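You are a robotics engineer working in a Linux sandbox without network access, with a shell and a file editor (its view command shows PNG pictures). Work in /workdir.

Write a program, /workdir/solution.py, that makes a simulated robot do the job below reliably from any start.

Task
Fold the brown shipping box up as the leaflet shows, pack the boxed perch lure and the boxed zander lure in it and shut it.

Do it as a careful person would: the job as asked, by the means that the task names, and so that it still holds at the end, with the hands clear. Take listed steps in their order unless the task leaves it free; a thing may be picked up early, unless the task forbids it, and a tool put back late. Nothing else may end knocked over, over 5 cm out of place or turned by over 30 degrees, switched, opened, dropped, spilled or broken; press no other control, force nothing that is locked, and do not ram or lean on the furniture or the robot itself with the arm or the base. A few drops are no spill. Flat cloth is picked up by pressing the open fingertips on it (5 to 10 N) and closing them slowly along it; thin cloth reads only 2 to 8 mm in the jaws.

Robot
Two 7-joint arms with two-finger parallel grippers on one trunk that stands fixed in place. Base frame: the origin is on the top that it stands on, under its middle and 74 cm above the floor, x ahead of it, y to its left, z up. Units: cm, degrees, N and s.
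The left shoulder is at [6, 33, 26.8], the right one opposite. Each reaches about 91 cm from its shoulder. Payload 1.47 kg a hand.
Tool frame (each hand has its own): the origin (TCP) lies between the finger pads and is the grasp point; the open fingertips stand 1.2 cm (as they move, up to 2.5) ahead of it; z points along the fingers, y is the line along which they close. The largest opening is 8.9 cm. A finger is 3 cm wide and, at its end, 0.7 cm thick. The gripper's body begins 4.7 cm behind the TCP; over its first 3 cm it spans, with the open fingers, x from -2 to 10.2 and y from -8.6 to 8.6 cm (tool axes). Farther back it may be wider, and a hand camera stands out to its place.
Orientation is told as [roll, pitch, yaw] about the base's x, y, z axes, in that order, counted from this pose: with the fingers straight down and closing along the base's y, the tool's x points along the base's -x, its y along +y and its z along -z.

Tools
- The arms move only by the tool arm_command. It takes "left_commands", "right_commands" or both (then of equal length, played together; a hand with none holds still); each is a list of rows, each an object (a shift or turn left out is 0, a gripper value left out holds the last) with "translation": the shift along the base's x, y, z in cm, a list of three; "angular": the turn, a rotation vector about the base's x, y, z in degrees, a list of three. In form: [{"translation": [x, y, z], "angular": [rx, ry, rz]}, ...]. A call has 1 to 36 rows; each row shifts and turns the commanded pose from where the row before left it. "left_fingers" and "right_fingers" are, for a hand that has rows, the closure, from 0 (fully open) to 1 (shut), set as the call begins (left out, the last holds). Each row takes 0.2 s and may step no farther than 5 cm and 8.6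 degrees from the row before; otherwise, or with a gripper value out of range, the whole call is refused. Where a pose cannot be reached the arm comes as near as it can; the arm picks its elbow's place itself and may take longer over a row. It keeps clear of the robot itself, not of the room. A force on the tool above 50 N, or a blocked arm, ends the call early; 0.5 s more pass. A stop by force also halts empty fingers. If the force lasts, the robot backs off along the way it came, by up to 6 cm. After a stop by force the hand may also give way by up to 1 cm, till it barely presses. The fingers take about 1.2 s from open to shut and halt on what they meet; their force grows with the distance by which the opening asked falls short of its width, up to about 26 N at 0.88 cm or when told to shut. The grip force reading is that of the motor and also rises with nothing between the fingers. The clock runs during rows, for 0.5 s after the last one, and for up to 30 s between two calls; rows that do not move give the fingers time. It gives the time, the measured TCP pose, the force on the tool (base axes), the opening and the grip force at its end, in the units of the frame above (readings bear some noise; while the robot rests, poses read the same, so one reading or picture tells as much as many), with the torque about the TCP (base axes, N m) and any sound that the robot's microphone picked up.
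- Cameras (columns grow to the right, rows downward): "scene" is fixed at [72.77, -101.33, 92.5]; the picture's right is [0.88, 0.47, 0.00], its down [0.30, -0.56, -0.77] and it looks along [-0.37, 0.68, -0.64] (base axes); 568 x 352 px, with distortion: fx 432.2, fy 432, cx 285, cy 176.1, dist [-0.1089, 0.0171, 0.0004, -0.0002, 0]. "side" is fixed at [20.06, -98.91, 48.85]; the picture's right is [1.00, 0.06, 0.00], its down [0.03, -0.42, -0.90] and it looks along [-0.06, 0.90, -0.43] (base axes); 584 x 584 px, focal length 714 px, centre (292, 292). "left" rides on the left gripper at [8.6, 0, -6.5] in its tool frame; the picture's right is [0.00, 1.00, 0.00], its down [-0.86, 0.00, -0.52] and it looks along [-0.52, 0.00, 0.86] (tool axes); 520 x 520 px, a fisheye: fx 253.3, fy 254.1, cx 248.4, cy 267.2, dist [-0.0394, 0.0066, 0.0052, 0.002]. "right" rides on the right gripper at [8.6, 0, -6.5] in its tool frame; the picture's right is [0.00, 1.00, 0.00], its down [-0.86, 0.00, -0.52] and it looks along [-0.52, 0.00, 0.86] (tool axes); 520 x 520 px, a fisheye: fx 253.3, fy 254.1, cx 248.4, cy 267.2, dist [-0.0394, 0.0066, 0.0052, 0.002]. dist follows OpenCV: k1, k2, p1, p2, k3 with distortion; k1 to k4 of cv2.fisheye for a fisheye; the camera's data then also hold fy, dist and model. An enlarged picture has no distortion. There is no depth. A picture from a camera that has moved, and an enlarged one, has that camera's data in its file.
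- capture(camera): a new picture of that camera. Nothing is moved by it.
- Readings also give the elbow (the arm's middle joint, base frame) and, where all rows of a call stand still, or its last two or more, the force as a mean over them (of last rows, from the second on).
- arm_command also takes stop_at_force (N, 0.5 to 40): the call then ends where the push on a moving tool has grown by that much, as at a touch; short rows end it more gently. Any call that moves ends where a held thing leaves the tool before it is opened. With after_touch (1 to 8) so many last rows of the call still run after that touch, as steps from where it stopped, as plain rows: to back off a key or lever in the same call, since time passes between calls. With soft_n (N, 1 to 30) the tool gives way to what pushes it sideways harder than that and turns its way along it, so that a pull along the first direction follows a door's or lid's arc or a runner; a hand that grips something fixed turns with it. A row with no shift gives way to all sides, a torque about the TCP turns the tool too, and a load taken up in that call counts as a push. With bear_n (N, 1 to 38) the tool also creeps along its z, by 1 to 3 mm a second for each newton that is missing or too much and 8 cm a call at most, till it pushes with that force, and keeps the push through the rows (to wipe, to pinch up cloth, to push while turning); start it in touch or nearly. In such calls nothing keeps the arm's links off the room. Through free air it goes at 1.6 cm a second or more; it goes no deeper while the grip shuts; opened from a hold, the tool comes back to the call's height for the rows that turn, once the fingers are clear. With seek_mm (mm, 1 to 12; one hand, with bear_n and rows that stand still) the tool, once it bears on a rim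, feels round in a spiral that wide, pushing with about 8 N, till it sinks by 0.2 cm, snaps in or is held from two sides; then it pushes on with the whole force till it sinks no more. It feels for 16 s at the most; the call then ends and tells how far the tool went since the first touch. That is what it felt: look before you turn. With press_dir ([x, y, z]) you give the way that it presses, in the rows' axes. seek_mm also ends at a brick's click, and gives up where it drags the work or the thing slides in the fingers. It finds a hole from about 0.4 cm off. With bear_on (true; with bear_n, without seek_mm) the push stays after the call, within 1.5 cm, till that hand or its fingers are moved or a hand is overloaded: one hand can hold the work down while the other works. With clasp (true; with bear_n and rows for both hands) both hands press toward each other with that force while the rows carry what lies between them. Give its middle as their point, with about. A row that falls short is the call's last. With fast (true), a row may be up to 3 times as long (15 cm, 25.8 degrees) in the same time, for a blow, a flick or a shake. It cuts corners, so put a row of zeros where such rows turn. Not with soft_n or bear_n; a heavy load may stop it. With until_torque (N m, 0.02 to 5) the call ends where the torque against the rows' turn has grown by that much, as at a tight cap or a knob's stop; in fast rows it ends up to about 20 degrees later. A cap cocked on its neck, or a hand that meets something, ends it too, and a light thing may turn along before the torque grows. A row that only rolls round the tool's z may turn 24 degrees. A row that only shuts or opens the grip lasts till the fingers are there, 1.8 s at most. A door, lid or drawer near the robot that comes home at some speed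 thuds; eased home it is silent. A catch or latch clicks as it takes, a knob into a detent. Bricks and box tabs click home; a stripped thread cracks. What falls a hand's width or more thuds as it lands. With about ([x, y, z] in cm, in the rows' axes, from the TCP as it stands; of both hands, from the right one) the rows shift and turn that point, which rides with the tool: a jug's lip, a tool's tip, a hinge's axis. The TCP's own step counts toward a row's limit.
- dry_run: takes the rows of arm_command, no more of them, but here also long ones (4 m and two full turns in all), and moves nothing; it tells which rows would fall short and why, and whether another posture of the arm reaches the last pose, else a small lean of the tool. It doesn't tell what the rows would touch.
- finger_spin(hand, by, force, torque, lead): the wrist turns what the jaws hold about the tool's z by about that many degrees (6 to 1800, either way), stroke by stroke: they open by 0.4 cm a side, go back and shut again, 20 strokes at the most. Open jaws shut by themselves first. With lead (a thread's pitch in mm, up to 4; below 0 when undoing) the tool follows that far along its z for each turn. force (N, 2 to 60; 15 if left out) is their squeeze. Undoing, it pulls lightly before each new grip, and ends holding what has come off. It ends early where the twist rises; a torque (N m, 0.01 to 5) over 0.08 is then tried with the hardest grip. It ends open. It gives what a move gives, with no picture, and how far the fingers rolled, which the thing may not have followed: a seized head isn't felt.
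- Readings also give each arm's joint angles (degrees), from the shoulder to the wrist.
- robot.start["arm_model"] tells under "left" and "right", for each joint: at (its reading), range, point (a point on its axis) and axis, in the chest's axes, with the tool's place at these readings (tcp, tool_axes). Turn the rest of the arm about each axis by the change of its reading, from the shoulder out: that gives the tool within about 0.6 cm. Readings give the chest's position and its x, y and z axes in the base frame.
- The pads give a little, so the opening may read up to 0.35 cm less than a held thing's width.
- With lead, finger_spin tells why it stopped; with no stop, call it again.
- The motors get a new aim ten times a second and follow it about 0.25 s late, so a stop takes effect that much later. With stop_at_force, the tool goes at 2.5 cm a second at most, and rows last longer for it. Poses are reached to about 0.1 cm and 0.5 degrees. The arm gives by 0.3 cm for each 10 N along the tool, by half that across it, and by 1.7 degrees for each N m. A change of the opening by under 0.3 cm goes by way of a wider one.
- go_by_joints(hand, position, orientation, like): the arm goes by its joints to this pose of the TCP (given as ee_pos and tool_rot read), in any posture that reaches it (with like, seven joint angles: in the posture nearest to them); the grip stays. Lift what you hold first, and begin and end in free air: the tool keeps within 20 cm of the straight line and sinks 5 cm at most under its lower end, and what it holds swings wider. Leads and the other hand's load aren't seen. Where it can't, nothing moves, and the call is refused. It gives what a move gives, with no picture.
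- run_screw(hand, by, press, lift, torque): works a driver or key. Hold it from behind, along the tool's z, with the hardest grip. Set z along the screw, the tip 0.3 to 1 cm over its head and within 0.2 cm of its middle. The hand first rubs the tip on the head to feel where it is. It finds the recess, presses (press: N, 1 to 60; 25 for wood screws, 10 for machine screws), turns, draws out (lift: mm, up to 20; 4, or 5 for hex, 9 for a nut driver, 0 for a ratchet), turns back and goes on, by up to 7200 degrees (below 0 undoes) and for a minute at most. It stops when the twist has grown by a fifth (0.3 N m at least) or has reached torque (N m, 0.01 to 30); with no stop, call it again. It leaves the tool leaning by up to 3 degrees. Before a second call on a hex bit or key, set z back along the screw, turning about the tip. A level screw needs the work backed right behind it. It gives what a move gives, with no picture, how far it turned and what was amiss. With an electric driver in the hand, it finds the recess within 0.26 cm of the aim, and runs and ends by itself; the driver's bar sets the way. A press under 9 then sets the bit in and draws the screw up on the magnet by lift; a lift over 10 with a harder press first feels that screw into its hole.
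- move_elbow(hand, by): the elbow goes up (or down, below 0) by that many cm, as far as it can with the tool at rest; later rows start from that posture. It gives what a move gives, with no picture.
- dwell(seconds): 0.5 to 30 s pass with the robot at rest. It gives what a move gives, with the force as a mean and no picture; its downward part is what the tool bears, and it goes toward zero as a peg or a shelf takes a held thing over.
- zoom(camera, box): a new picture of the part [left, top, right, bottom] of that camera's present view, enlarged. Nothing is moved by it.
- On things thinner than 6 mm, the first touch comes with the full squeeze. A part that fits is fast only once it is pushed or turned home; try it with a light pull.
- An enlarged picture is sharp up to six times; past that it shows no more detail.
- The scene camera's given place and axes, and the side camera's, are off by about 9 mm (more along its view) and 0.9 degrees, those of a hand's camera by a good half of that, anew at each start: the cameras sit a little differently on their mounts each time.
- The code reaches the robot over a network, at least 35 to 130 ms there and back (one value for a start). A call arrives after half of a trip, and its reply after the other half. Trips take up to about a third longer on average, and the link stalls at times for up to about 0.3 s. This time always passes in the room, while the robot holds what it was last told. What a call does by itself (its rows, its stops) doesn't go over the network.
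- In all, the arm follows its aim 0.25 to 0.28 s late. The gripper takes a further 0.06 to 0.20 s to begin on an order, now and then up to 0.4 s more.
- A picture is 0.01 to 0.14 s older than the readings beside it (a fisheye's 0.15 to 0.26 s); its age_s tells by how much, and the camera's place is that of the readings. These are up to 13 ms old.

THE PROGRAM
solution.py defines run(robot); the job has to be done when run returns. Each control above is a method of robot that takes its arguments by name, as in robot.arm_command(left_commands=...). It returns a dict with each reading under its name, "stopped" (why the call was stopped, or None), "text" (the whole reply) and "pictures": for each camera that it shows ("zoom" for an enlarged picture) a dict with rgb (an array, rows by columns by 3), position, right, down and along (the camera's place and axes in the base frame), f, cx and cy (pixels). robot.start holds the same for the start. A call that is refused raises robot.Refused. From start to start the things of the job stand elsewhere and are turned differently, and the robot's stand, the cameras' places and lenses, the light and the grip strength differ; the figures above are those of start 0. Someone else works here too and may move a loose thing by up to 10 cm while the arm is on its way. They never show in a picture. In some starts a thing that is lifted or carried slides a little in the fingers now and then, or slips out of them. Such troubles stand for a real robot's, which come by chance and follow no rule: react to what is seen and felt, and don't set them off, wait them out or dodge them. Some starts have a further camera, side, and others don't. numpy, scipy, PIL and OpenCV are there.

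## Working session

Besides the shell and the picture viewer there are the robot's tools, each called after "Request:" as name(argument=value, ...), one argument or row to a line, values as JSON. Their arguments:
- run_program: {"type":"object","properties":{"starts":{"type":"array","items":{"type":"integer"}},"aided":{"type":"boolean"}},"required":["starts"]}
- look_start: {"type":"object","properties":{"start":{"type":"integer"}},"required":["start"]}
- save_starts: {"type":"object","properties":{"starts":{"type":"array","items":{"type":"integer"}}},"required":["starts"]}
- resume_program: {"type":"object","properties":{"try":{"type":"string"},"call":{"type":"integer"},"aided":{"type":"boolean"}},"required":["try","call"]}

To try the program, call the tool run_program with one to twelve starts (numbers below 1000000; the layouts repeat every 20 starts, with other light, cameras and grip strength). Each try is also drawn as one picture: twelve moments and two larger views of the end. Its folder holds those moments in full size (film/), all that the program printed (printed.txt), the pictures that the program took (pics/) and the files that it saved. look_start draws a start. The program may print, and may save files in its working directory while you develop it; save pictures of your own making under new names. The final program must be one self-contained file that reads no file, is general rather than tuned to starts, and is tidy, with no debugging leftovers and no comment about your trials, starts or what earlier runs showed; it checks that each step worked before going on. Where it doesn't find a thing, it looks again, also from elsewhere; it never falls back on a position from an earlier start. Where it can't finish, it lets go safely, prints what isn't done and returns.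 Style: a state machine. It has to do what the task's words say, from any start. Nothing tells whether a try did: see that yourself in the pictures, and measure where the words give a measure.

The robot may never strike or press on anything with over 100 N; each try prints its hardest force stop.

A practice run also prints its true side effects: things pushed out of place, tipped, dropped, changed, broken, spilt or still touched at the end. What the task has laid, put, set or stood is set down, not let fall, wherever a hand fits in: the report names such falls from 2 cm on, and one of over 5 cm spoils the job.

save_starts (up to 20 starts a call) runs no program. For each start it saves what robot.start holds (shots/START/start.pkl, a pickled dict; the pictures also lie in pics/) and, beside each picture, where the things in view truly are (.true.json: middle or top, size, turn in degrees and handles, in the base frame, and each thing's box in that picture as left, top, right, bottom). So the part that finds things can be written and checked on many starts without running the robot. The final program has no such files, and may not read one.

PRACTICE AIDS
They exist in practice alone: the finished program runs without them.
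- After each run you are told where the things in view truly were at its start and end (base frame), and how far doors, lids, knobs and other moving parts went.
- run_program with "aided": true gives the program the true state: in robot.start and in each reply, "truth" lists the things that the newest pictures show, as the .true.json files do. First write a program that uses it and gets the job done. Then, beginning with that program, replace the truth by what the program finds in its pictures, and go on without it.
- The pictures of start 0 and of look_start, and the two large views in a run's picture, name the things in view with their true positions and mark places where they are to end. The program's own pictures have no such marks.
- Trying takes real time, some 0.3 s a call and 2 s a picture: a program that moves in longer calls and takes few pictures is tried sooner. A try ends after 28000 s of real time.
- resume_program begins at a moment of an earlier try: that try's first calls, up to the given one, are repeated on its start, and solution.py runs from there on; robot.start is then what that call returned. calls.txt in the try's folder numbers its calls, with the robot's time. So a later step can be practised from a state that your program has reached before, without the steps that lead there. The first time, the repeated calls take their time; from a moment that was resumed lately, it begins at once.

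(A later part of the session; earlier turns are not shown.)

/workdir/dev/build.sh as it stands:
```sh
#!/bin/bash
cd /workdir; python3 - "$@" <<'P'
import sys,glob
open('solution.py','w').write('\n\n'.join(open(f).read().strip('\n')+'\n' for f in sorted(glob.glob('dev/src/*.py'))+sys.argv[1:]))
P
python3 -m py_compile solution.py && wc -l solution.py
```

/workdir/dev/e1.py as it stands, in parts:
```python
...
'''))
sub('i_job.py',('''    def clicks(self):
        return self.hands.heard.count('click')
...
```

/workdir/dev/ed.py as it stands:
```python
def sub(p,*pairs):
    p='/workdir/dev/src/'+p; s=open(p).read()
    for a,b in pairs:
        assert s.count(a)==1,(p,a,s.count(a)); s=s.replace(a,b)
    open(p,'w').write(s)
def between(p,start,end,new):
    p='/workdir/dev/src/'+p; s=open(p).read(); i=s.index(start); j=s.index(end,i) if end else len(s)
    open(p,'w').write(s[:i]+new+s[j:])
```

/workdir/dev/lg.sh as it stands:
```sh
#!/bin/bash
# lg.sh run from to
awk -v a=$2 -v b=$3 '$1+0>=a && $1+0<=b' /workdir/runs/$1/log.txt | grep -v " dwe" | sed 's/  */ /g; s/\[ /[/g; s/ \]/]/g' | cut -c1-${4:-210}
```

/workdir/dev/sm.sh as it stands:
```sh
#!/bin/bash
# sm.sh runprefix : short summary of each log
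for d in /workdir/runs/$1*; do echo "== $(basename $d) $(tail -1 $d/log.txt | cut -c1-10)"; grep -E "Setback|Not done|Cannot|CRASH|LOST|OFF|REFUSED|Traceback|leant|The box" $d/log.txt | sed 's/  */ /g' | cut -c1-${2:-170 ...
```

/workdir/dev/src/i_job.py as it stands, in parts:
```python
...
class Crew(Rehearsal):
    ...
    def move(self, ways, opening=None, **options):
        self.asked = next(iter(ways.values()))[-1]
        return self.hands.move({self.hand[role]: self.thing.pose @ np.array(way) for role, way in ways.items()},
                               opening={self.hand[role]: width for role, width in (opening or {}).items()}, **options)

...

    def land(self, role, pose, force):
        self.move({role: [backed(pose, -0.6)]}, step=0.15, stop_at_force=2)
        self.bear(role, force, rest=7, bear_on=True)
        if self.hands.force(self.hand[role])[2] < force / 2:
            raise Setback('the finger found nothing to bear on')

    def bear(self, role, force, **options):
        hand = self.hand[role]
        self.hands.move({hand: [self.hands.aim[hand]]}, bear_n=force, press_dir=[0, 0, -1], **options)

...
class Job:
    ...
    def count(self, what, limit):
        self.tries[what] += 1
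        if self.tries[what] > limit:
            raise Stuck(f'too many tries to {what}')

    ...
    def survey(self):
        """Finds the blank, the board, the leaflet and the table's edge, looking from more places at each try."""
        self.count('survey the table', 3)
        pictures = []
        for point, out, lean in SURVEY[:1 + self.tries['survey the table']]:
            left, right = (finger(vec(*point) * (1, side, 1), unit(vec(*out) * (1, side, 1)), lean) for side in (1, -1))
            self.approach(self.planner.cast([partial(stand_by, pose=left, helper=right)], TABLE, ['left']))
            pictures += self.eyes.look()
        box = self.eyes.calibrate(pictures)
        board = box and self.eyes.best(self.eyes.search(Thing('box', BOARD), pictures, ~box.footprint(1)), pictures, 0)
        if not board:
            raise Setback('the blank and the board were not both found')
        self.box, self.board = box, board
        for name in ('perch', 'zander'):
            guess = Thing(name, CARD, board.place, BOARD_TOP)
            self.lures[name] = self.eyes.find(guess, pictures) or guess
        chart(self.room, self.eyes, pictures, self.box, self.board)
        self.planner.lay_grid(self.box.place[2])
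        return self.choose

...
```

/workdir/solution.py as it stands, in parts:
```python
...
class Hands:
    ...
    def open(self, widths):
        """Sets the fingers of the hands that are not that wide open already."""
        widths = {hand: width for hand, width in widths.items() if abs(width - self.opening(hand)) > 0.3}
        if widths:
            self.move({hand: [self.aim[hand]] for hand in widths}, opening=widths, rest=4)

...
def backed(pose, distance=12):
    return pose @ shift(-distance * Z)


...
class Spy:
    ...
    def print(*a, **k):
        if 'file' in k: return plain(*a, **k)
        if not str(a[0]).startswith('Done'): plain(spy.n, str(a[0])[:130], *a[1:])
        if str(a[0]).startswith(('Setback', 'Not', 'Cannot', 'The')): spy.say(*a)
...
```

```bash
cd /workdir; cat runs/069_start97/log.txt | cut -c1-500; cat runs/069_start97/calls.txt | cut -c1-400; echo; cat runs/069_start85/log.txt | cut -c1-200; grep -h "survey error" runs/069*/log.txt; dev/sm.sh 069 200
```

```text
  1     3 go_  l* tip[35.4 27.3 29. ] F[-0.9  0.4 -0.3] o8.9 q[ -2 -28  10 129   5  87  72] dq1  
  2     3 go_by_joints REFUSED it found no way there; nothing moved position=[33.0, 19.0, 31.4] orientation=[0.0, 0.0, 180.0] like=[10.1, -35.5, 12.7, 133.5, 7.4, 81.5, 19.4]
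  2     3 Setback: the left arm cannot go there.
  3     4 dwe   
  3     4 Cannot go on: too many tries to survey the table.
  3     4 Not done: raise the right side; raise the left side; fold the right front ear in; fold the right back ear in; fold the left front ear in; fold the left back ear in; roll the front wall over; lock the front wall; crease the right wing; crease the left wing; crease the flap; raise the back wall; pack the perch lure; pack the zander lure; shut the lid.
  4     5 dwe   
  6     5 look1 [ 18.7   4.  140. ]  
1 2.9 s go_by_joints
2 4.1 s dwell
3 5.2 s dwell
4 5.3 s capture
5 5.4 s capture

  1     3 go_  l* tip[39.7  2.7 31.9] F[-0.2  1.   0. ] o8.9 q[ 27  -8   7 110  14  76 -66] dq0  
  2     5 go_  l* tip[33.  19.1 30.3] F[ 0.4  0.6 -0.5] o8.9 q[ -4 -38  22 133  14  83  12] dq2  
  3     8 go_  r* tip[ 33.  -18.9  30.2] F[ 0.3  0.3 -0.3] o8.9 q[ -5 -38  23 133  14  83  12] dq1  
  4     8 dwe   
  6     8 look1 [  9.3 -15.2  -4. ]  
  7    12 go_  l* tip[30.5 15.2 30.1] F[-0.6 -0.1  0.5] o8.9 q[  -8  -21   22  122   25  100 -143] dq3  
  8    16 go_  r* tip[ 30.5 -15.3  30. ] F[-0.5 -0.2 -0.9] o8.9 q[  19  -19    0  123   19   96 -136] dq0  
  9    17 dwe   
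 11    17 look2 [  9.3 -15.2  -4. ]  
 12    21 go_  l* tip[32.3 14.1 36.2] F[0.  1.  0.1] o8.9 q[-54 -49  48 111  38 115  18] dq3  
 13    26 go_  r* tip[ 32.2 -14.1  36.2] F[ 0.9 -0.1  0.4] o8.9 q[-28 -33  39 114  27 103  34] dq3  
 14    26 dwe   
 16    26 look3 [  9.3 -15.2  -4. ]  
 17    28 go_  l* tip[34.8 25.  35.3] F[ 0.4 -0.2  0.1] o8.9 q[-44 -58  32 131  31  92 -19] dq4  
 18    30 go_  r* tip[ 34.8 -25.1  35.2] F[-0.2  0.   0.3] o8.9 q[-19 -48  22 133  17  84  -3] dq2  
 19    31 dwe   
 21    31 look4 [  9.3 -15.2  -4. ]  
 21    31 track perch moved [-7.9 -0.4 -0.2] error [-0.3 -0.1 -0.3] 0.0 quality 0.98 295 
 21    31 track zander moved [ 0.9  0.2 -0.3] error [-0.1  0.1 -0.4] 0.0 quality 0.95 367 
 21    31 survey error [-0.2  0.2  0.1]
 21    31 Cannot go on: there is no place for the box where the arms can do the next step.
 21    31 Not done: crease the left wing; raise the right side; raise the left side; fold the right front ear in; fold the right back ear in; fold the left front ear in; fold the left back ear in; rol
 22    42 dwe   
 24    42 look5 [  9.3 -15.2  -4. ]  
 20    31 survey error [-0.  -0.1 -0. ]
 20    32 survey error [ 0.  -0.1  0.4]
 21    31 survey error [-0.2  0.2  0.1]
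 21    31 survey error [-0.1  0.  -0.1]
 20    31 survey error [-0.2 -0.  -0.3]
 21    32 survey error [-0.1  0.1 -0.1]
 21    31 survey error [-0.1  0.1 -0.4]
== 069_start80 595  1183 
282 584 measure fw 49/50 wt 48/57 iw 49/23 lead 48 OFF
521 1050 go_by_joints REFUSED it found no way there; nothing moved position=[24.5, 29.8, 12.8] orientation=[0.0, 0.0, -178.4] like=[73.6, 42.1, -0.0, 73.1, 0.0, 64.9, 72.0]
521 1050 Setback: the right arm cannot go there.
592 1182 The box is folded, packed and shut.
595 1183 look71 [ 32.9 -3. -170. ] bw=88 flap=88 fw=90 iw=96 lbe=90 lfe=90 ls=90 lw=90 lid=91 rbe=90 rfe=90 rs=90 rw=91 wt=83 
== 069_start83 612  1250 
270 575 measure fw 48/50 wt 48/56 iw 50/24 lead 75 OFF
341 719 Setback: stopped in row 3 (right hand): the force on the tool passed its limit at 56 N (the readings are from after the stop); the commanded pose is now the measured one.
347 726 Not done yet: crease the flap.
609 1249 The box is folded, packed and shut.
612 1250 look71 [ 33. -2.5 -170. ] bw=88 flap=88 fw=90 iw=97 lbe=90 lfe=90 ls=90 lw=91 lid=91 rbe=90 rfe=90 rs=89 rw=92 wt=83 
== 069_start85  24    42 
 21 31 Cannot go on: there is no place for the box where the arms can do the next step.
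 21 31 Not done: crease the left wing; raise the right side; raise the left side; fold the right front ear in; fold the right back ear in; fold the left front ear in; fold the left back ear in; roll t
 24 42 look5 [ 9.3 -15.2 -4. ] 
== 069_start90 654  1285 
249 502 go_by_joints REFUSED it found no way there; nothing moved position=[53.9, -28.8, 64.0] orientation=[94.9, 57.8, -118.2] like=[-37.2, -40.2, 35.6, 119.1, -63.5, 25.9, 51.8]
249 502 Setback: the right arm cannot go there.
254 505 Not done yet: fold the right back ear in.
307 624 measure fw 50/51 wt 48/57 iw 48/26 lead 62 OFF
583 1152 go_by_joints REFUSED it found no way there; nothing moved position=[24.0, 8.0, 13.0] orientation=[0.0, 0.0, 23.5] like=[108.6, 10.3, -60.1, 127.8, -167.9, -47.7, 64.2]
583 1152 Setback: the left arm cannot go there.
651 1284 The box is folded, packed and shut.
654 1285 look77 [23.7 12.1 -5. ] bw=88 flap=88 fw=90 iw=96 lbe=90 lfe=90 ls=90 lw=90 lid=91 rbe=90 rfe=90 rs=90 rw=93 wt=84 
== 069_start93 646  1327 
300 647 measure fw 49/51 wt 48/57 iw 35/24 lead 57 OFF
559 1166 Setback: the right arm cannot go there.
643 1326 The box is folded, packed and shut.
646 1327 look75 [ 30. 6.3 180. ] bw=88 flap=88 fw=90 iw=96 lbe=90 lfe=90 ls=90 lw=91 lid=91 rbe=90 rfe=90 rs=90 rw=89 wt=83 
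== 069_start94 648  1346 
293 628 measure fw 91/0 wt 82/0 iw 99/-0 lead 1 OFF
299 638 Not done yet: roll the front wall over.
328 705 measure fw 50/51 wt 48/57 iw 34/26 lead 66 OFF
356 757 measure fw 89/90 wt 75/84 iw 78/95 lead 7 OFF
645 1345 The box is folded, packed and shut.
648 1346 look75 [27.2 8.3 -5. ] bw=88 flap=88 fw=90 iw=95 lbe=90 lfe=90 ls=90 lw=90 lid=92 rbe=90 rfe=90 rs=89 rw=92 wt=84 
== 069_start96 641  1279 
304 624 measure fw 48/51 wt 48/57 iw 38/24 lead 87 OFF
638 1278 The box is folded, packed and shut.
641 1279 look74 [ 27.3 -2.5 -180. ] bw=88 flap=88 fw=90 iw=95 lbe=90 lfe=90 ls=90 lw=90 lid=91 rbe=90 rfe=90 rs=90 rw=93 wt=84 
== 069_start97   6     5 
 2 3 go_by_joints REFUSED it found no way there; nothing moved position=[33.0, 19.0, 31.4] orientation=[0.0, 0.0, 180.0] like=[10.1, -35.5, 12.7, 133.5, 7.4, 81.5, 19.4]
 2 3 Setback: the left arm cannot go there.
 3 4 Cannot go on: too many tries to survey the table.
 3 4 Not done: raise the right side; raise the left side; fold the right front ear in; fold the right back ear in; fold the left front ear in; fold the left back ear in; roll the front wall over; lock
 6 5 look1 [ 18.7 4. 140. ] 
```

```bash
cd /workdir; dev/lg.sh 069_start83 328 352 210; echo; dev/lg.sh 069_start93 550 566 230; echo; dev/lg.sh 069_start94 272 300 200; echo; dev/lg.sh 069_start80 515 526 200
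```

```text
330 699 look39 [33.5 -24.5 11.] fw=90 iw=97 lbe=87 lfe=90 ls=90 rbe=85 rfe=90 rs=89 rw=93 wt=82 
330 699 track box moved [0.1 -0. 0.3] error [-0.1 0. -0.3] 0.0 quality 0.97 264 
330 699 measure rw 92/93 lead 20
330 699 PLAY crease crease the flap [1] left .. at [33.5 -24.5 370.8] score 5.0 cpu 49
331 702 go_ r* tip[-4.5 10.1 7.5] F[-0.5 -0.3 0.7] o0.0 q[153 56 -119 165 66 71 -85] dq2 
332 706 go_ r* tip[0. 12. 11.4] F[0.4 -0.6 -1.] o0.0 q[158 36 -133 157 57 62 64] dq6 
333 709 go_ l* tip[-2. 33.3 10.] F[-0.1 -0.5 -0.3] o0.0 q[24 -24 30 156 16 46 141] dq1 
337 710 look40 [33.5 -24.5 11.] fw=90 iw=97 lbe=87 lfe=90 ls=90 rbe=85 rfe=90 rs=89 rw=93 wt=82 
337 710 track box moved [-0.1 0. -0.3] error [-0.1 0.1 -0.5] -0.0 quality 0.94 159 
338 711 arm l* tip[-1.9 33.3 10.1] F[0.3 -0.1 -0.7] o0.0 r* tip[0. 12. 11.5] F[0.2 -0.1 -1.] o0.0 
339 716 arm stop_at_force=6 r* tip[0.1 16.1 1.1] F[-0. 0.5 -0.4] o0.0 DEV10 q[133 11 -92 157 71 31 57] mutual17.1 
340 718 arm stop_at_force=2 r* tip[0.1 16.3 0.8] F[0.2 -0.5 1.1] o0.0 (touch)
341 719 arm bear_n=30 r* tip[0.3 16.3 0.8] F[0.1 -0.8 0.7] o0.0 stops so far: 1, the hardest at 56 N stopped in row 3 (right hand): the force on the tool passed its limit at 56 N (the readings are from after th
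341 719 Setback: stopped in row 3 (right hand): the force on the tool passed its limit at 56 N (the readings are from after the stop); the commanded pose is now the measured one.
343 722 arm l* tip[-2. 33.4 14.6] F[-0.5 -0.5 -0.2] o0.0 
344 725 arm r* tip[0.1 16.3 14.8] F[-0.8 0.5 0.1] o0.0 DEV17 q[157 42 -130 152 58 69 72] mutual10.1 
347 726 look41 [33.6 -24.4 11.] fw=90 iw=97 lbe=87 lfe=90 ls=90 rbe=85 rfe=90 rs=89 rw=93 wt=82 
347 726 track box moved [0.3 0.1 0.1] error [0.1 0.1 -0.3] 0.0 quality 0.92 185 
347 726 measure flap 0/0 lead 57
347 726 Not done yet: crease the flap.
347 726 PLAY crease crease the flap [0] left .. at [33.8 -24.3 370.9] score 5.5 cpu 52
348 729 go_ l* tip[-2. 33.3 10.] F[0.1 -0.2 0.3] o0.0 q[23 -24 30 156 16 46 140] dq2 
349 732 go_ r* tip[0.5 12.8 11.7] F[-0.2 0.9 -0.1] o0.0 q[162 33 -133 155 51 57 -18] dq3 

550 1151 go_ r* tip[-30.1 -14.7 29.] F[-0.4 -0.3 -1.] o5.6 q[110 51 -88 109 -71 -11 15] dq3 
551 1153 go_ r* tip[-32. 17.7 34.5] F[-0.1 0.2 0.1] o5.6 q[110 54 -94 112 -17 52 17] dq1 
552 1155 go_ r* tip[-4.7 58.6 33.4] F[-0.5 1. 0.2] o5.6 q[84 58 -126 134 3 68 12] dq1 
553 1157 go_ r* tip[19.4 54.3 21.2] F[-0.3 -0.1 -0.3] o5.6 q[58 62 -156 157 22 84 7] dq3 
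554 1159 arm r* tip[19.4 54.3 22.1] F[0.5 0.1 0.5] o8.9 
557 1160 look64 [27.1 -0.1 179.] bw=41 flap=75 fw=90 iw=96 lbe=87 lfe=90 ls=90 lw=91 lid=-6 rbe=87 rfe=90 rs=89 rw=90 wt=83 p[27.1, 2.2, 1.3]-1 z[7.6, -52.4, 1.9]101
557 1160 track zander moved [-0. 0.1 0.6] error [-0. -0.1 0.1] 0.0 quality 0.84 53 
557 1160 PLAY pick_case pack the zander lure [] right !. at [7.6 -52.5 101.1] score 5.6 cpu 96
558 1164 arm r* tip[-1.7 1.2 20.5] F[-0.1 -0.2 0.1] o6.8 
559 1166 go_ r* tip[-3.4 26.1 35.7] F[1.4 0.8 -0.4] o6.8 q[42 71 -165 172 -68 17 45] dq51 
559 1166 Setback: the right arm cannot go there.
563 1168 look65 [27.1 -0.1 179.] bw=41 flap=75 fw=90 iw=96 lbe=87 lfe=90 ls=90 lw=91 lid=-6 rbe=87 rfe=90 rs=89 rw=90 wt=83 p[27.1, 2.2, 1.3]-1 z[7.6, -52.4, 1.9]101
563 1168 track box moved [-0.1 0.1 -0.5] error [-0.1 -0.2 -0.5] -0.0 quality 0.93 146 
564 1172 go_ r* tip[-1.8 -1.1 20.6] F[0.1 -0.6 0.4] o6.8 q[55 67 -150 156 27 88 -64] dq1 
565 1174 arm r* tip[-1.8 -1.1 21.2] F[-0.2 -1.1 0.] o8.9 

272 572 arm l* tip[0.9 -22.5 9.9] F[-0.5 -0.2 -0.6] o0.0 r* tip[-3.2 5.7 11.9] F[-0. 0.5 0.] o0.0 
273 577 arm stop_at_force=6 r* tip[-1.6 3.3 1.] F[0.5 0.1 0.] o0.0 
274 579 arm stop_at_force=2 r* tip[-1.6 3.2 0.6] F[0.1 0.3 1.6] o0.0 (touch)
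275 581 arm bear_n=34 r* tip[-1.6 3.2 0.5] F[6.4 7.7 31.9] o0.0 
277 582 look34 [27.1 0.1 156.] lbe=86 lfe=86 ls=87 rbe=88 rfe=86 rs=87 
277 582 track box moved [0.1 0. -0.] error [-0.1 0.1 -0.2] 0.0 quality 0.90 59 
278 587 arm stop_at_force=6 l* tip[0.9 -21.8 0.5] F[-0.2 -1.1 0.3] o0.0 r tip[-1.6 3.1 0.5] F[6.4 5.3 31.2] o0.0 
279 589 arm stop_at_force=2 l* tip[0.9 -21.9 -0.] F[0.2 0.2 0.] o0.0 r tip[-1.6 3.1 0.5] F[6.2 6.1 33.2] o0.0 (touch)
280 591 arm l* tip[0.9 -20.9 0.1] F[0.9 -2.9 0.5] o0.0 r tip[-1.6 3.1 0.5] F[5.8 6.4 33.3] o0.0 
281 592 arm l* tip[1. -20.9 0.1] F[-0.2 -10.8 0.3] o0.0 r tip[-1.6 3.1 0.5] F[4.2 6.7 33.1] o0.0 
282 600 arm l* tip[0.8 -16.2 9.2] F[-0.4 0.2 -0.1] o0.0 r tip[-1.7 3.1 0.5] F[3.3 6. 33.1] o0.0 
283 602 arm l* tip[0.9 -15.2 9.9] F[-0.6 -0.7 -0.3] o0.0 r tip[-1.7 3.1 0.5] F[4.2 6.5 33.3] o0.0 
284 606 arm l* tip[1. -8.2 10.] F[0.2 -0.2 0.] o0.0 r tip[-1.7 3.1 0.5] F[4.2 6.1 32.6] o0.0 
285 613 arm l* tip[0.8 -0.8 4.4] F[0.4 -0.6 -1.2] o0.0 r tip[-1.7 3. 0.5] F[3.2 5.9 32.6] o0.0 
286 615 arm l* tip[0.7 -1.7 2.2] F[0.3 -0.3 -0.5] o0.0 r tip[-1.7 3. 0.5] F[3.4 5.5 33.4] o0.0 
288 624 arm l* tip[1.2 -5.7 13.] F[0.5 0. 0.4] o0.0 r tip[-1.7 3. 0.5] F[3.6 4. 31.6] o0.0 
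289 625 arm bear_n=5 r* tip[-1.6 3.1 0.6] F[-0.4 -1.1 5.4] o0.0 
290 627 arm r* tip[-3.3 5.7 11.6] F[-0.2 0. 0.] o0.0 
293 628 look35 [27.1 0.2 156.] lbe=86 lfe=86 ls=87 rbe=88 rfe=86 rs=87 
293 628 track box moved [0. 0. 0.2] error [-0.1 -0. 0.] 0.0 quality 0.43 226 
293 628 measure fw 91/0 wt 82/0 iw 99/-0 lead 1 OFF
294 632 go_ l* tip[3.5 -30. 26.] F[-0.7 0.4 0.4] o0.0 q[-14 -37 16 139 10 77 60] dq0 
295 634 go_ r* tip[0.6 1.8 20.] F[0.4 0.1 0.1] o0.0 q[159 50 -118 132 44 80 155] dq3 
296 637 arm l* tip[3.5 -30.1 27.2] F[0.8 -0.3 -0.4] o8.9 r* tip[0.6 1.8 21.2] F[-0.6 -0.5 -1.3] o8.9 
299 638 look36 [27.1 0.2 156.] lbe=86 lfe=86 ls=87 rbe=88 rfe=86 rs=87 
299 638 track box moved [-0.1 -0.1 0.1] error [-0.2 -0.1 0.1] 0.0 quality 0.66 293 
299 638 measure fw 2/0 wt 0/0 iw -3/-0 lead 31
299 638 Not done yet: roll the front wall over.
299 638 PLAY roll_front roll the front wall over [0] left .. at [27.1 0.2 156.] score 5.4 cpu 64
300 643 arm l* tip[3.6 -30. 26.] F[0.1 0.6 0.2] o0.0 r* tip[0.8 1.9 20.] F[0.4 -0.2 0.1] o0.0 

515 1044 arm r* tip[4.9 -21. 3.1] F[-0.6 -0.5 0.4] o3.5 
516 1045 arm r* tip[4.9 -21.1 14.1] F[0.3 0.8 0.3] o3.5 
519 1046 look62 [33. -3.1 -170.] bw=41 flap=77 fw=90 iw=96 lbe=87 lfe=90 ls=90 lw=90 rbe=86 rfe=90 rs=90 rw=92 wt=83 
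519 1046 track box moved [0. -0. 0.4] error [0. 0.1 0.4] -0.0 quality 0.93 202 
519 1046 PLAY pick_case pack the zander lure [] right .. at [24.5 29.8 1.6] score 6.1 cpu 74
520 1050 go_ r* tip[-6. -20.6 7.4] F[-0.3 -0.4 -0.8] o3.5 q[30 18 37 120 5 59 -43] dq1 
521 1050 go_by_joints REFUSED it found no way there; nothing moved position=[24.5, 29.8, 12.8] orientation=[0.0, 0.0, -178.4] like=[73.6, 42.1, -0.0, 73.1, 0.0, 64.9, 72.0]
521 1050 Setback: the right arm cannot go there.
523 1054 arm r* tip[-5.9 -20.6 7.7] F[-0.2 -0.2 -0.4] o5.5 
524 1056 arm r* tip[-5.9 -20.6 14.] F[0.2 0.3 -0.3] o5.5 
```

```bash
cd /workdir/dev; cat > /tmp/e.py <<'E'
from ed import *
sub('i_job.py',
("self.count('survey the table', 3)", "self.count('survey the table', 8)"),
("""    def land(self, role, pose, force):
        self.move({role: [backed(pose, -0.6)]}, step=0.15, stop_at_force=2)
""", """    def land(self, role, pose, force):
        \"\"\"Comes down lightly before it bears: a hard push that begins in the air would overshoot.\"\"\"
        self.move({role: [backed(pose, -0.6)]}, step=0.15, stop_at_force=2)
        self.bear(role, 6, rest=3)
"""))
E
PYTHONPATH=. python3 /tmp/e.py; cat src/d_things.py; cd ..; dev/build.sh; python3 -m pyflakes solution.py 2>&1 | head; awk 'length>140' solution.py | wc -l;  awk 'length>130' solution.py | wc -l; awk 'length>120' solution.py | wc -l; python3 - <<'E'
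import re,ast,collections
s=open('/workdir/solution.py').read(); t=ast.parse(s)
names=[n.name for n in ast.walk(t) if isinstance(n,(ast.FunctionDef,ast.ClassDef))]+[x.id for n in t.body if isinstance(n,ast.Assign) for tt in n.targets for x in ast.walk(tt) if isinstance(x,ast.Name)]+[a.asname or a.name for n in t.body if isinstance(n,(ast.Import,ast.ImportFrom)) for a in n.names]
c=collections.Counter(re.findall(r'\w+',s)); print([n for n in names if c[n]<2])
attrs=collections.Counter(n.attr for n in ast.walk(t) if isinstance(n,ast.Attribute) and isinstance(n.ctx,ast.Load))
print({n.attr for n in ast.walk(t) if isinstance(n,ast.Attribute) and isinstance(n.ctx,ast.Store) and not attrs[n.attr]})
E
```

```text
# ---------------------------------------------------------------- the box and the lures

class Shape:
    """Flat convex panels, each given as (parent, outline) and hinged on its outline's first edge."""

    def __init__(self, panels, height, thickness):
        self.names = list(panels)
        self.parents = [self.names.index(parent or name) for name, (parent, _) in panels.items()]
        self.outlines = [vec(*[(x, y, height) for x, y in outline]) for _, outline in panels.values()]
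        self.height, self.thickness = height, thickness
        self.inward = [self.inward_normals(outline) for outline in self.outlines]
        self.rims = [self.spaced(outline, 1.5)[0] for outline in self.outlines]
        marks = [self.edge_marks(i) for i in range(len(panels))]
        self.marks, self.tangents, self.hinged = (np.concatenate(part) for part in zip(*marks))
        self.owner = np.repeat(np.arange(len(panels)), [len(part[0]) for part in marks])

    @staticmethod
    def inward_normals(outline):
        normals = unit(np.cross(Z, np.roll(outline, -1, 0) - outline))
        return normals * np.sign(dot(normals, outline.mean(0) - outline))[:, None]

    @staticmethod
    def spaced(outline, gap, phase=0.):
        """Points along an outline, with the direction and the number of their edge."""
        edges = np.roll(outline, -1, 0) - outline
        counts = np.maximum(np.round(length(edges) / gap), 1).astype(int)
        edge = np.repeat(np.arange(len(outline)), counts)
        shares = np.concatenate([(np.arange(n) + phase) / n for n in counts])
        return outline[edge] + shares[:, None] * edges[edge], unit(edges)[edge], edge

    def edge_marks(self, i):
        points, tangents, edge = self.spaced(self.outlines[i], 0.8, 0.5)
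        keep = np.ones(len(points), bool)
        for child, parent in enumerate(self.parents):
            if parent == i != child:
                keep &= segment_distance(points, *self.outlines[child][:2]) > 0.2
        return points[keep], tangents[keep], (edge[keep] == 0) & (i > 0)

    def frames(self, angles):
        """Each panel's pose, for points given as on the flat blank."""
        frames = [np.eye(4)]
        for i, name in enumerate(self.names[1:], 1):
            fold = turn(np.cross(self.inward[i][0], Z), angles[name], self.outlines[i][0]) if angles.get(name) else np.eye(4)
            frames.append(frames[self.parents[i]] @ fold)
        return np.array(frames)

    def covers(self, i, points, margin=0.):
        return (dot(points[..., None, :] - self.outlines[i], self.inward[i]) > -margin).all(-1)

    def surface(self, angles, gap=2.5):
        """Points spread over all panels, and the panel of each."""
        points, owners = [], []
        for i, frame in enumerate(self.frames(angles)):
            low, high = self.outlines[i].min(0), self.outlines[i].max(0)
            grid = block(*[np.linspace(low[k] + 0.3, high[k] - 0.3, round((high - low)[k] / gap) + 1) for k in (0, 1)], low[2:])
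            points.append(apply(frame, grid[self.covers(i, grid)]))
            owners += [i] * len(points[-1])
        return np.concatenate(points), np.array(owners)


def band(half_width, near, far):
    return [(-half_width, near), (half_width, near), (half_width, far), (-half_width, far)]


def mirrored(outline, across, along=1):
    return [(x * across, y * along) for x, y in outline]


ACROSS = {'right': 1, 'left': -1}
ALONG = {'front': -1, 'back': 1}
BLANK = Shape({
    'floor': (None, band(9.4, -6.65, 6.65)),
    **{f'{side} side': ('floor', mirrored([(9.4, -6.3), (9.4, 6.3), (15.5, 6.3), (15.5, -6.3)], u))
       for side, u in ACROSS.items()},
    **{f'{side} {end} ear': (f'{side} side', mirrored([(9.7, 6.3), (15.4, 6.3), (15.4, 10.8), (14.55, 12.25), (9.7, 12.25)], u, v))
       for side, u in ACROSS.items() for end, v in ALONG.items()},
    'front wall': ('floor', band(9.5, -6.65, -12.75)),
    'wall top': ('front wall', band(9.1, -12.75, -13.45)),
    'inner wall': ('wall top', [(-9.1, -13.45), (9.1, -13.45), (8.85, -19.45), (-8.85, -19.45)]),
    'back wall': ('floor', band(9.5, 6.65, 12.75)),
    'lid': ('back wall', band(8.97, 12.75, 25.05)),
    'flap': ('lid', [(-8.3, 25.05), (8.3, 25.05), (7.3, 30.3), (-7.3, 30.3)]),
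    **{f'{side} wing': ('lid', mirrored([(8.97, 24.3), (8.97, 13.35), (10.2, 13.6), (11.5, 14.6), (12.8, 16.2), (13.7, 17.8),
                                         (14.25, 19.5), (14.25, 22.2)], u)) for side, u in ACROSS.items()},
}, height=0.15, thickness=0.3)

# A lure lies in a clear case on a coloured card; the card is what the cameras see.
CASE = vec(14.5, 4.8, 2)
CARD = Shape({'card': (None, band(7.2, -2.35, 2.35))}, height=0.3, thickness=0)
BOARD = Shape({'board': (None, band(9.5, -13.5, 13.5))}, height=0.5, thickness=1)
BOARD_TOP = 0.9


@dataclass
class Thing:
    """Where a thing lies (x, y, yaw), on what height, how far its panels are folded, and what may hide it."""
    name: str
    shape: Shape
    place: np.ndarray = None
    level: float = 0.
    angles: dict = field(default_factory=dict)
    behind: 'Thing' = None

    @property
    def pose(self):
        return shift(self.level * Z) @ placed(self.place)

    def frames(self):
        return self.pose @ self.shape.frames(self.angles)

    def footprint(self, margin=0.):
        """The map cells under the thing."""
        return ndimage.distance_transform_edt(~cells_at(apply(self.pose, self.shape.surface(self.angles, 0.6)[0]))) <= margin

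    def share_inside(self):
        """How much of a card lies within the walls of the box."""
        if self.behind is None:
            return 0
        points = apply(np.linalg.inv(self.behind.pose) @ self.pose, block(range(-7, 8), range(-2, 3), [0]))
        return (np.abs(points[:, :2]) < (9.6, 6.8)).all(1).mean()

    def changed(self, place=None, **angles):
        return replace(self, place=self.place if place is None else place, angles={**self.angles, **angles})
2171 solution.py
python3.13: No module named pyflakes
9
31
94
[]
set()
```

```bash
cd /workdir/dev/src; awk 'length>128 {print FILENAME":"FNR": "$0}' *.py
```

```text
b_arm.py:146:     """The room to postures in which the arm follows a way badly: wrist or shoulder stretched, or the elbow folded and far inboard."""
b_arm.py:220:         reply = self.call('dry_run', **{hand + '_commands': self.rows(np.array([self.aim[hand], *way])) for hand, way in some.items()})
c_room.py:27:     """Distances to the table's edge, walls and shelves, the tall, leaning leaflet, the low board with the lures, and the box."""
c_room.py:33:         self.span = [max(47, np.max(side * arm_balls(hand, hands.joints(hand))[1:, 1] + RADIUS[1:] - 1)) for hand, side in SIDE.items()]
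d_things.py:75:     **{f'{side} {end} ear': (f'{side} side', mirrored([(9.7, 6.3), (15.4, 6.3), (15.4, 10.8), (14.55, 12.25), (9.7, 12.25)], u, v))
e_sight.py:117:         shown = picture.at(picture.clear, points)[1] & in_sight(thing, points, eye) & in_sight(thing.behind or thing, points, eye)
e_sight.py:139:         colour, shade = self.outward[:, None] * (tints[0] - tints[1]) / (0.06 if shape is CARD else 0.1), np.abs(brights[0] - brights[1]) / 0.05
e_sight.py:140:         within, beyond = (picture.sample(picture.tint(thing.name), line[np.arange(len(line)), 20 + side * self.outward.astype(int)])
e_sight.py:144:         self.strength = np.where(self.coloured[:, None], colour, shade * (np.minimum(*tints) > -0.05)) * picture.sample(picture.clear, line)
e_sight.py:182:         return [Picture(self.hands.call('capture', camera=hand)['pictures'][hand], hand, self.hands, self) for hand in cameras or SIDE]
e_sight.py:226:                 seen += [picture.project(points[edges.marks], picture.pose @ moved(np.eye(4), step[:3], step[3:]))[0] for step in 0.05 * np.eye(6)]
e_sight.py:275:             score += Edges(thing, picture, 0.4).agreement().sum() - (foreign * picture.silhouette(thing)).sum() / pixels_per_cm ** 2
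e_sight.py:286:                 guesses = [self.fit(thing.changed(found.place, **{'back wall': angle}), pictures, raised) for angle in (0, 3, 6, 9)]
e_sight.py:342:         return quality > 0.52 and count > 30 and (tints > -0.04).sum() > 0.2 * len(tints) and not 0.05 < card.share_inside() < 0.95
f_survey.py:24:     bare = ndimage.binary_opening(eyes.evidence('table', pictures, 0, np.clip(outward / 400, 0, 0.15)) > 0.3, disc(1)) & (outward > -46)
f_survey.py:45:     Walls run along the table's rear and along the end where the board lies. At the other end, shelves stand beside its rear half.
g_recipes.py:49:     arc = [on_panel(angle, radius - np.interp(angle, (0, 56, 85), (0, tighten, 0))) for angle in [*angles[angles < end - 1], end]]
g_recipes.py:98:         reach, lean = (np.interp(angle, (0, 45, 90, 120, 150), values) for values in ((4, 3.2, 4.2, 5, 5.75), (0, 0, 30, 27, 13)))
g_recipes.py:192:     crew.move({WORKER: [over(lid) for lid, _, _ in tuck] + [over(77)], HELPER: [on_flap(*each) for each in tuck]}, step=0.2, rest=2)
g_recipes.py:296:         ways += [(holding(-2.5 * u, y, -v * Y, 14 * v * Y), 15 * u * v), (holding(-4.2 * u, y, -v * Y, -14 * v * Y), 15 * u * v),
g_recipes.py:304:     return Step(f'raise the {panel}', recipes, {panel: 88, **{f'{side} {end} ear': -24 for end in ALONG}}, {panel: (78, 110)}, swept(panel))
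g_recipes.py:332:     return Step('lock the front wall', recipes, LOCKED, {'front wall': (80, 100), 'inner wall': (70, 125)}, STRIP_STATES, 'click')
g_recipes.py:342:     recipes = [partial(crease, panel='flap', hinge=vec(-2 * u, 25.05, 0), out=Y, width=5.25, top=138, force=30, holder=holder, tilt=0)
h_planner.py:105:                           for x, y, z, ahead in ((36, 29, 26, 0.5), (36, 33, 33, -1), (44, 32, 33, 0.5), (30, 33, 52, 0.5), (35, 22, 36, 2))])
h_planner.py:110:         """All plans for a recipe with the thing where it lies; `loaded` gives a worker's postures before or after, with a lure."""
h_planner.py:138:         loaded = {hand: [plan.joints[0] for recipe in step.recipes for plan in self.plans(recipe, box, [hand], 0.4)] for hand in SIDE}
h_planner.py:143:         spots = list(itertools.islice((spot for spot in self.free_spots(lure, box)[:200] if self.straight_pick(step, spot, box)), 25))
h_planner.py:147:                 puts = [plan.joints[0] for recipe in either_way(put_case, grip=grip) for plan in self.plans(recipe, spot, [hand], needed + 0.2)]
h_planner.py:157:         others = [signed_distance(box.footprint()), self.room.low, self.room.tall - 4, self.room.walls, self.posts - 2, -self.room.off_table + 3]
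h_planner.py:225:         room = np.minimum(on_map(np.minimum(self.room.tall, self.room.low), points) - 1.5, np.where(local[:, 2] > 1, posts - 2, 9))
h_planner.py:227:         return np.minimum(room, self.support(poses, [(0, 7, 0), (-3, -2, 0), (3, -2, 0)]) - 1), np.maximum(0.5 - posts.min(1), 0)
h_planner.py:259:         """A plan that takes the box toward a place with room for the next steps, where it leaves it and whether that is the goal."""
h_planner.py:268:             passable[passable] = np.max([self.estimate(panel, [partial(stand_by, pose=grip) for grip in poses], box, np.flatnonzero(passable))
h_planner.py:277:         for goal in goals[np.argsort(0.006 * costs[goals] + 0.3 * under[goals] - gains - 100 * (gains > 0))][:min(40, (gains > 0).sum())]:
h_planner.py:287:                 for count in sorted({math.ceil(min(len(way), 99 if grips else 4) * share) for share in (1, 0.8, 0.6, 0.45, 0.3, 0.15)})[::-1]:
h_planner.py:306:         return [partial(drag_blank, press=finger(spot - slip / 2, out), offset=offset) for spot in spots[handiest] for out in (X, Y, -X, -Y)]
i_job.py:374:                 if n <= len(detour) and mutual_room(arm_balls(hand, joints), arm_balls(OTHER[hand], at[OTHER[hand]]), False) < 0:
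i_job.py:391:             waypoints = route(start, goal, partial(self.clearance, hand, other_joints, ceiling), partial(levelled, hand, ceiling - 2))
i_job.py:405:             small = np.concatenate([small, apply(tool @ np.linalg.inv(case_grip(1, self.grip)), block((-6, -2, 2, 6), (-1, 1), [1]))], -2)
i_job.py:411:             rooms += [ceiling - tool[..., 2, 3], 20 * (-0.93 - tool[..., 2, 2] - self.grip[1] / 250), -3 - on_map(self.room.off_table, position(tool))]
```

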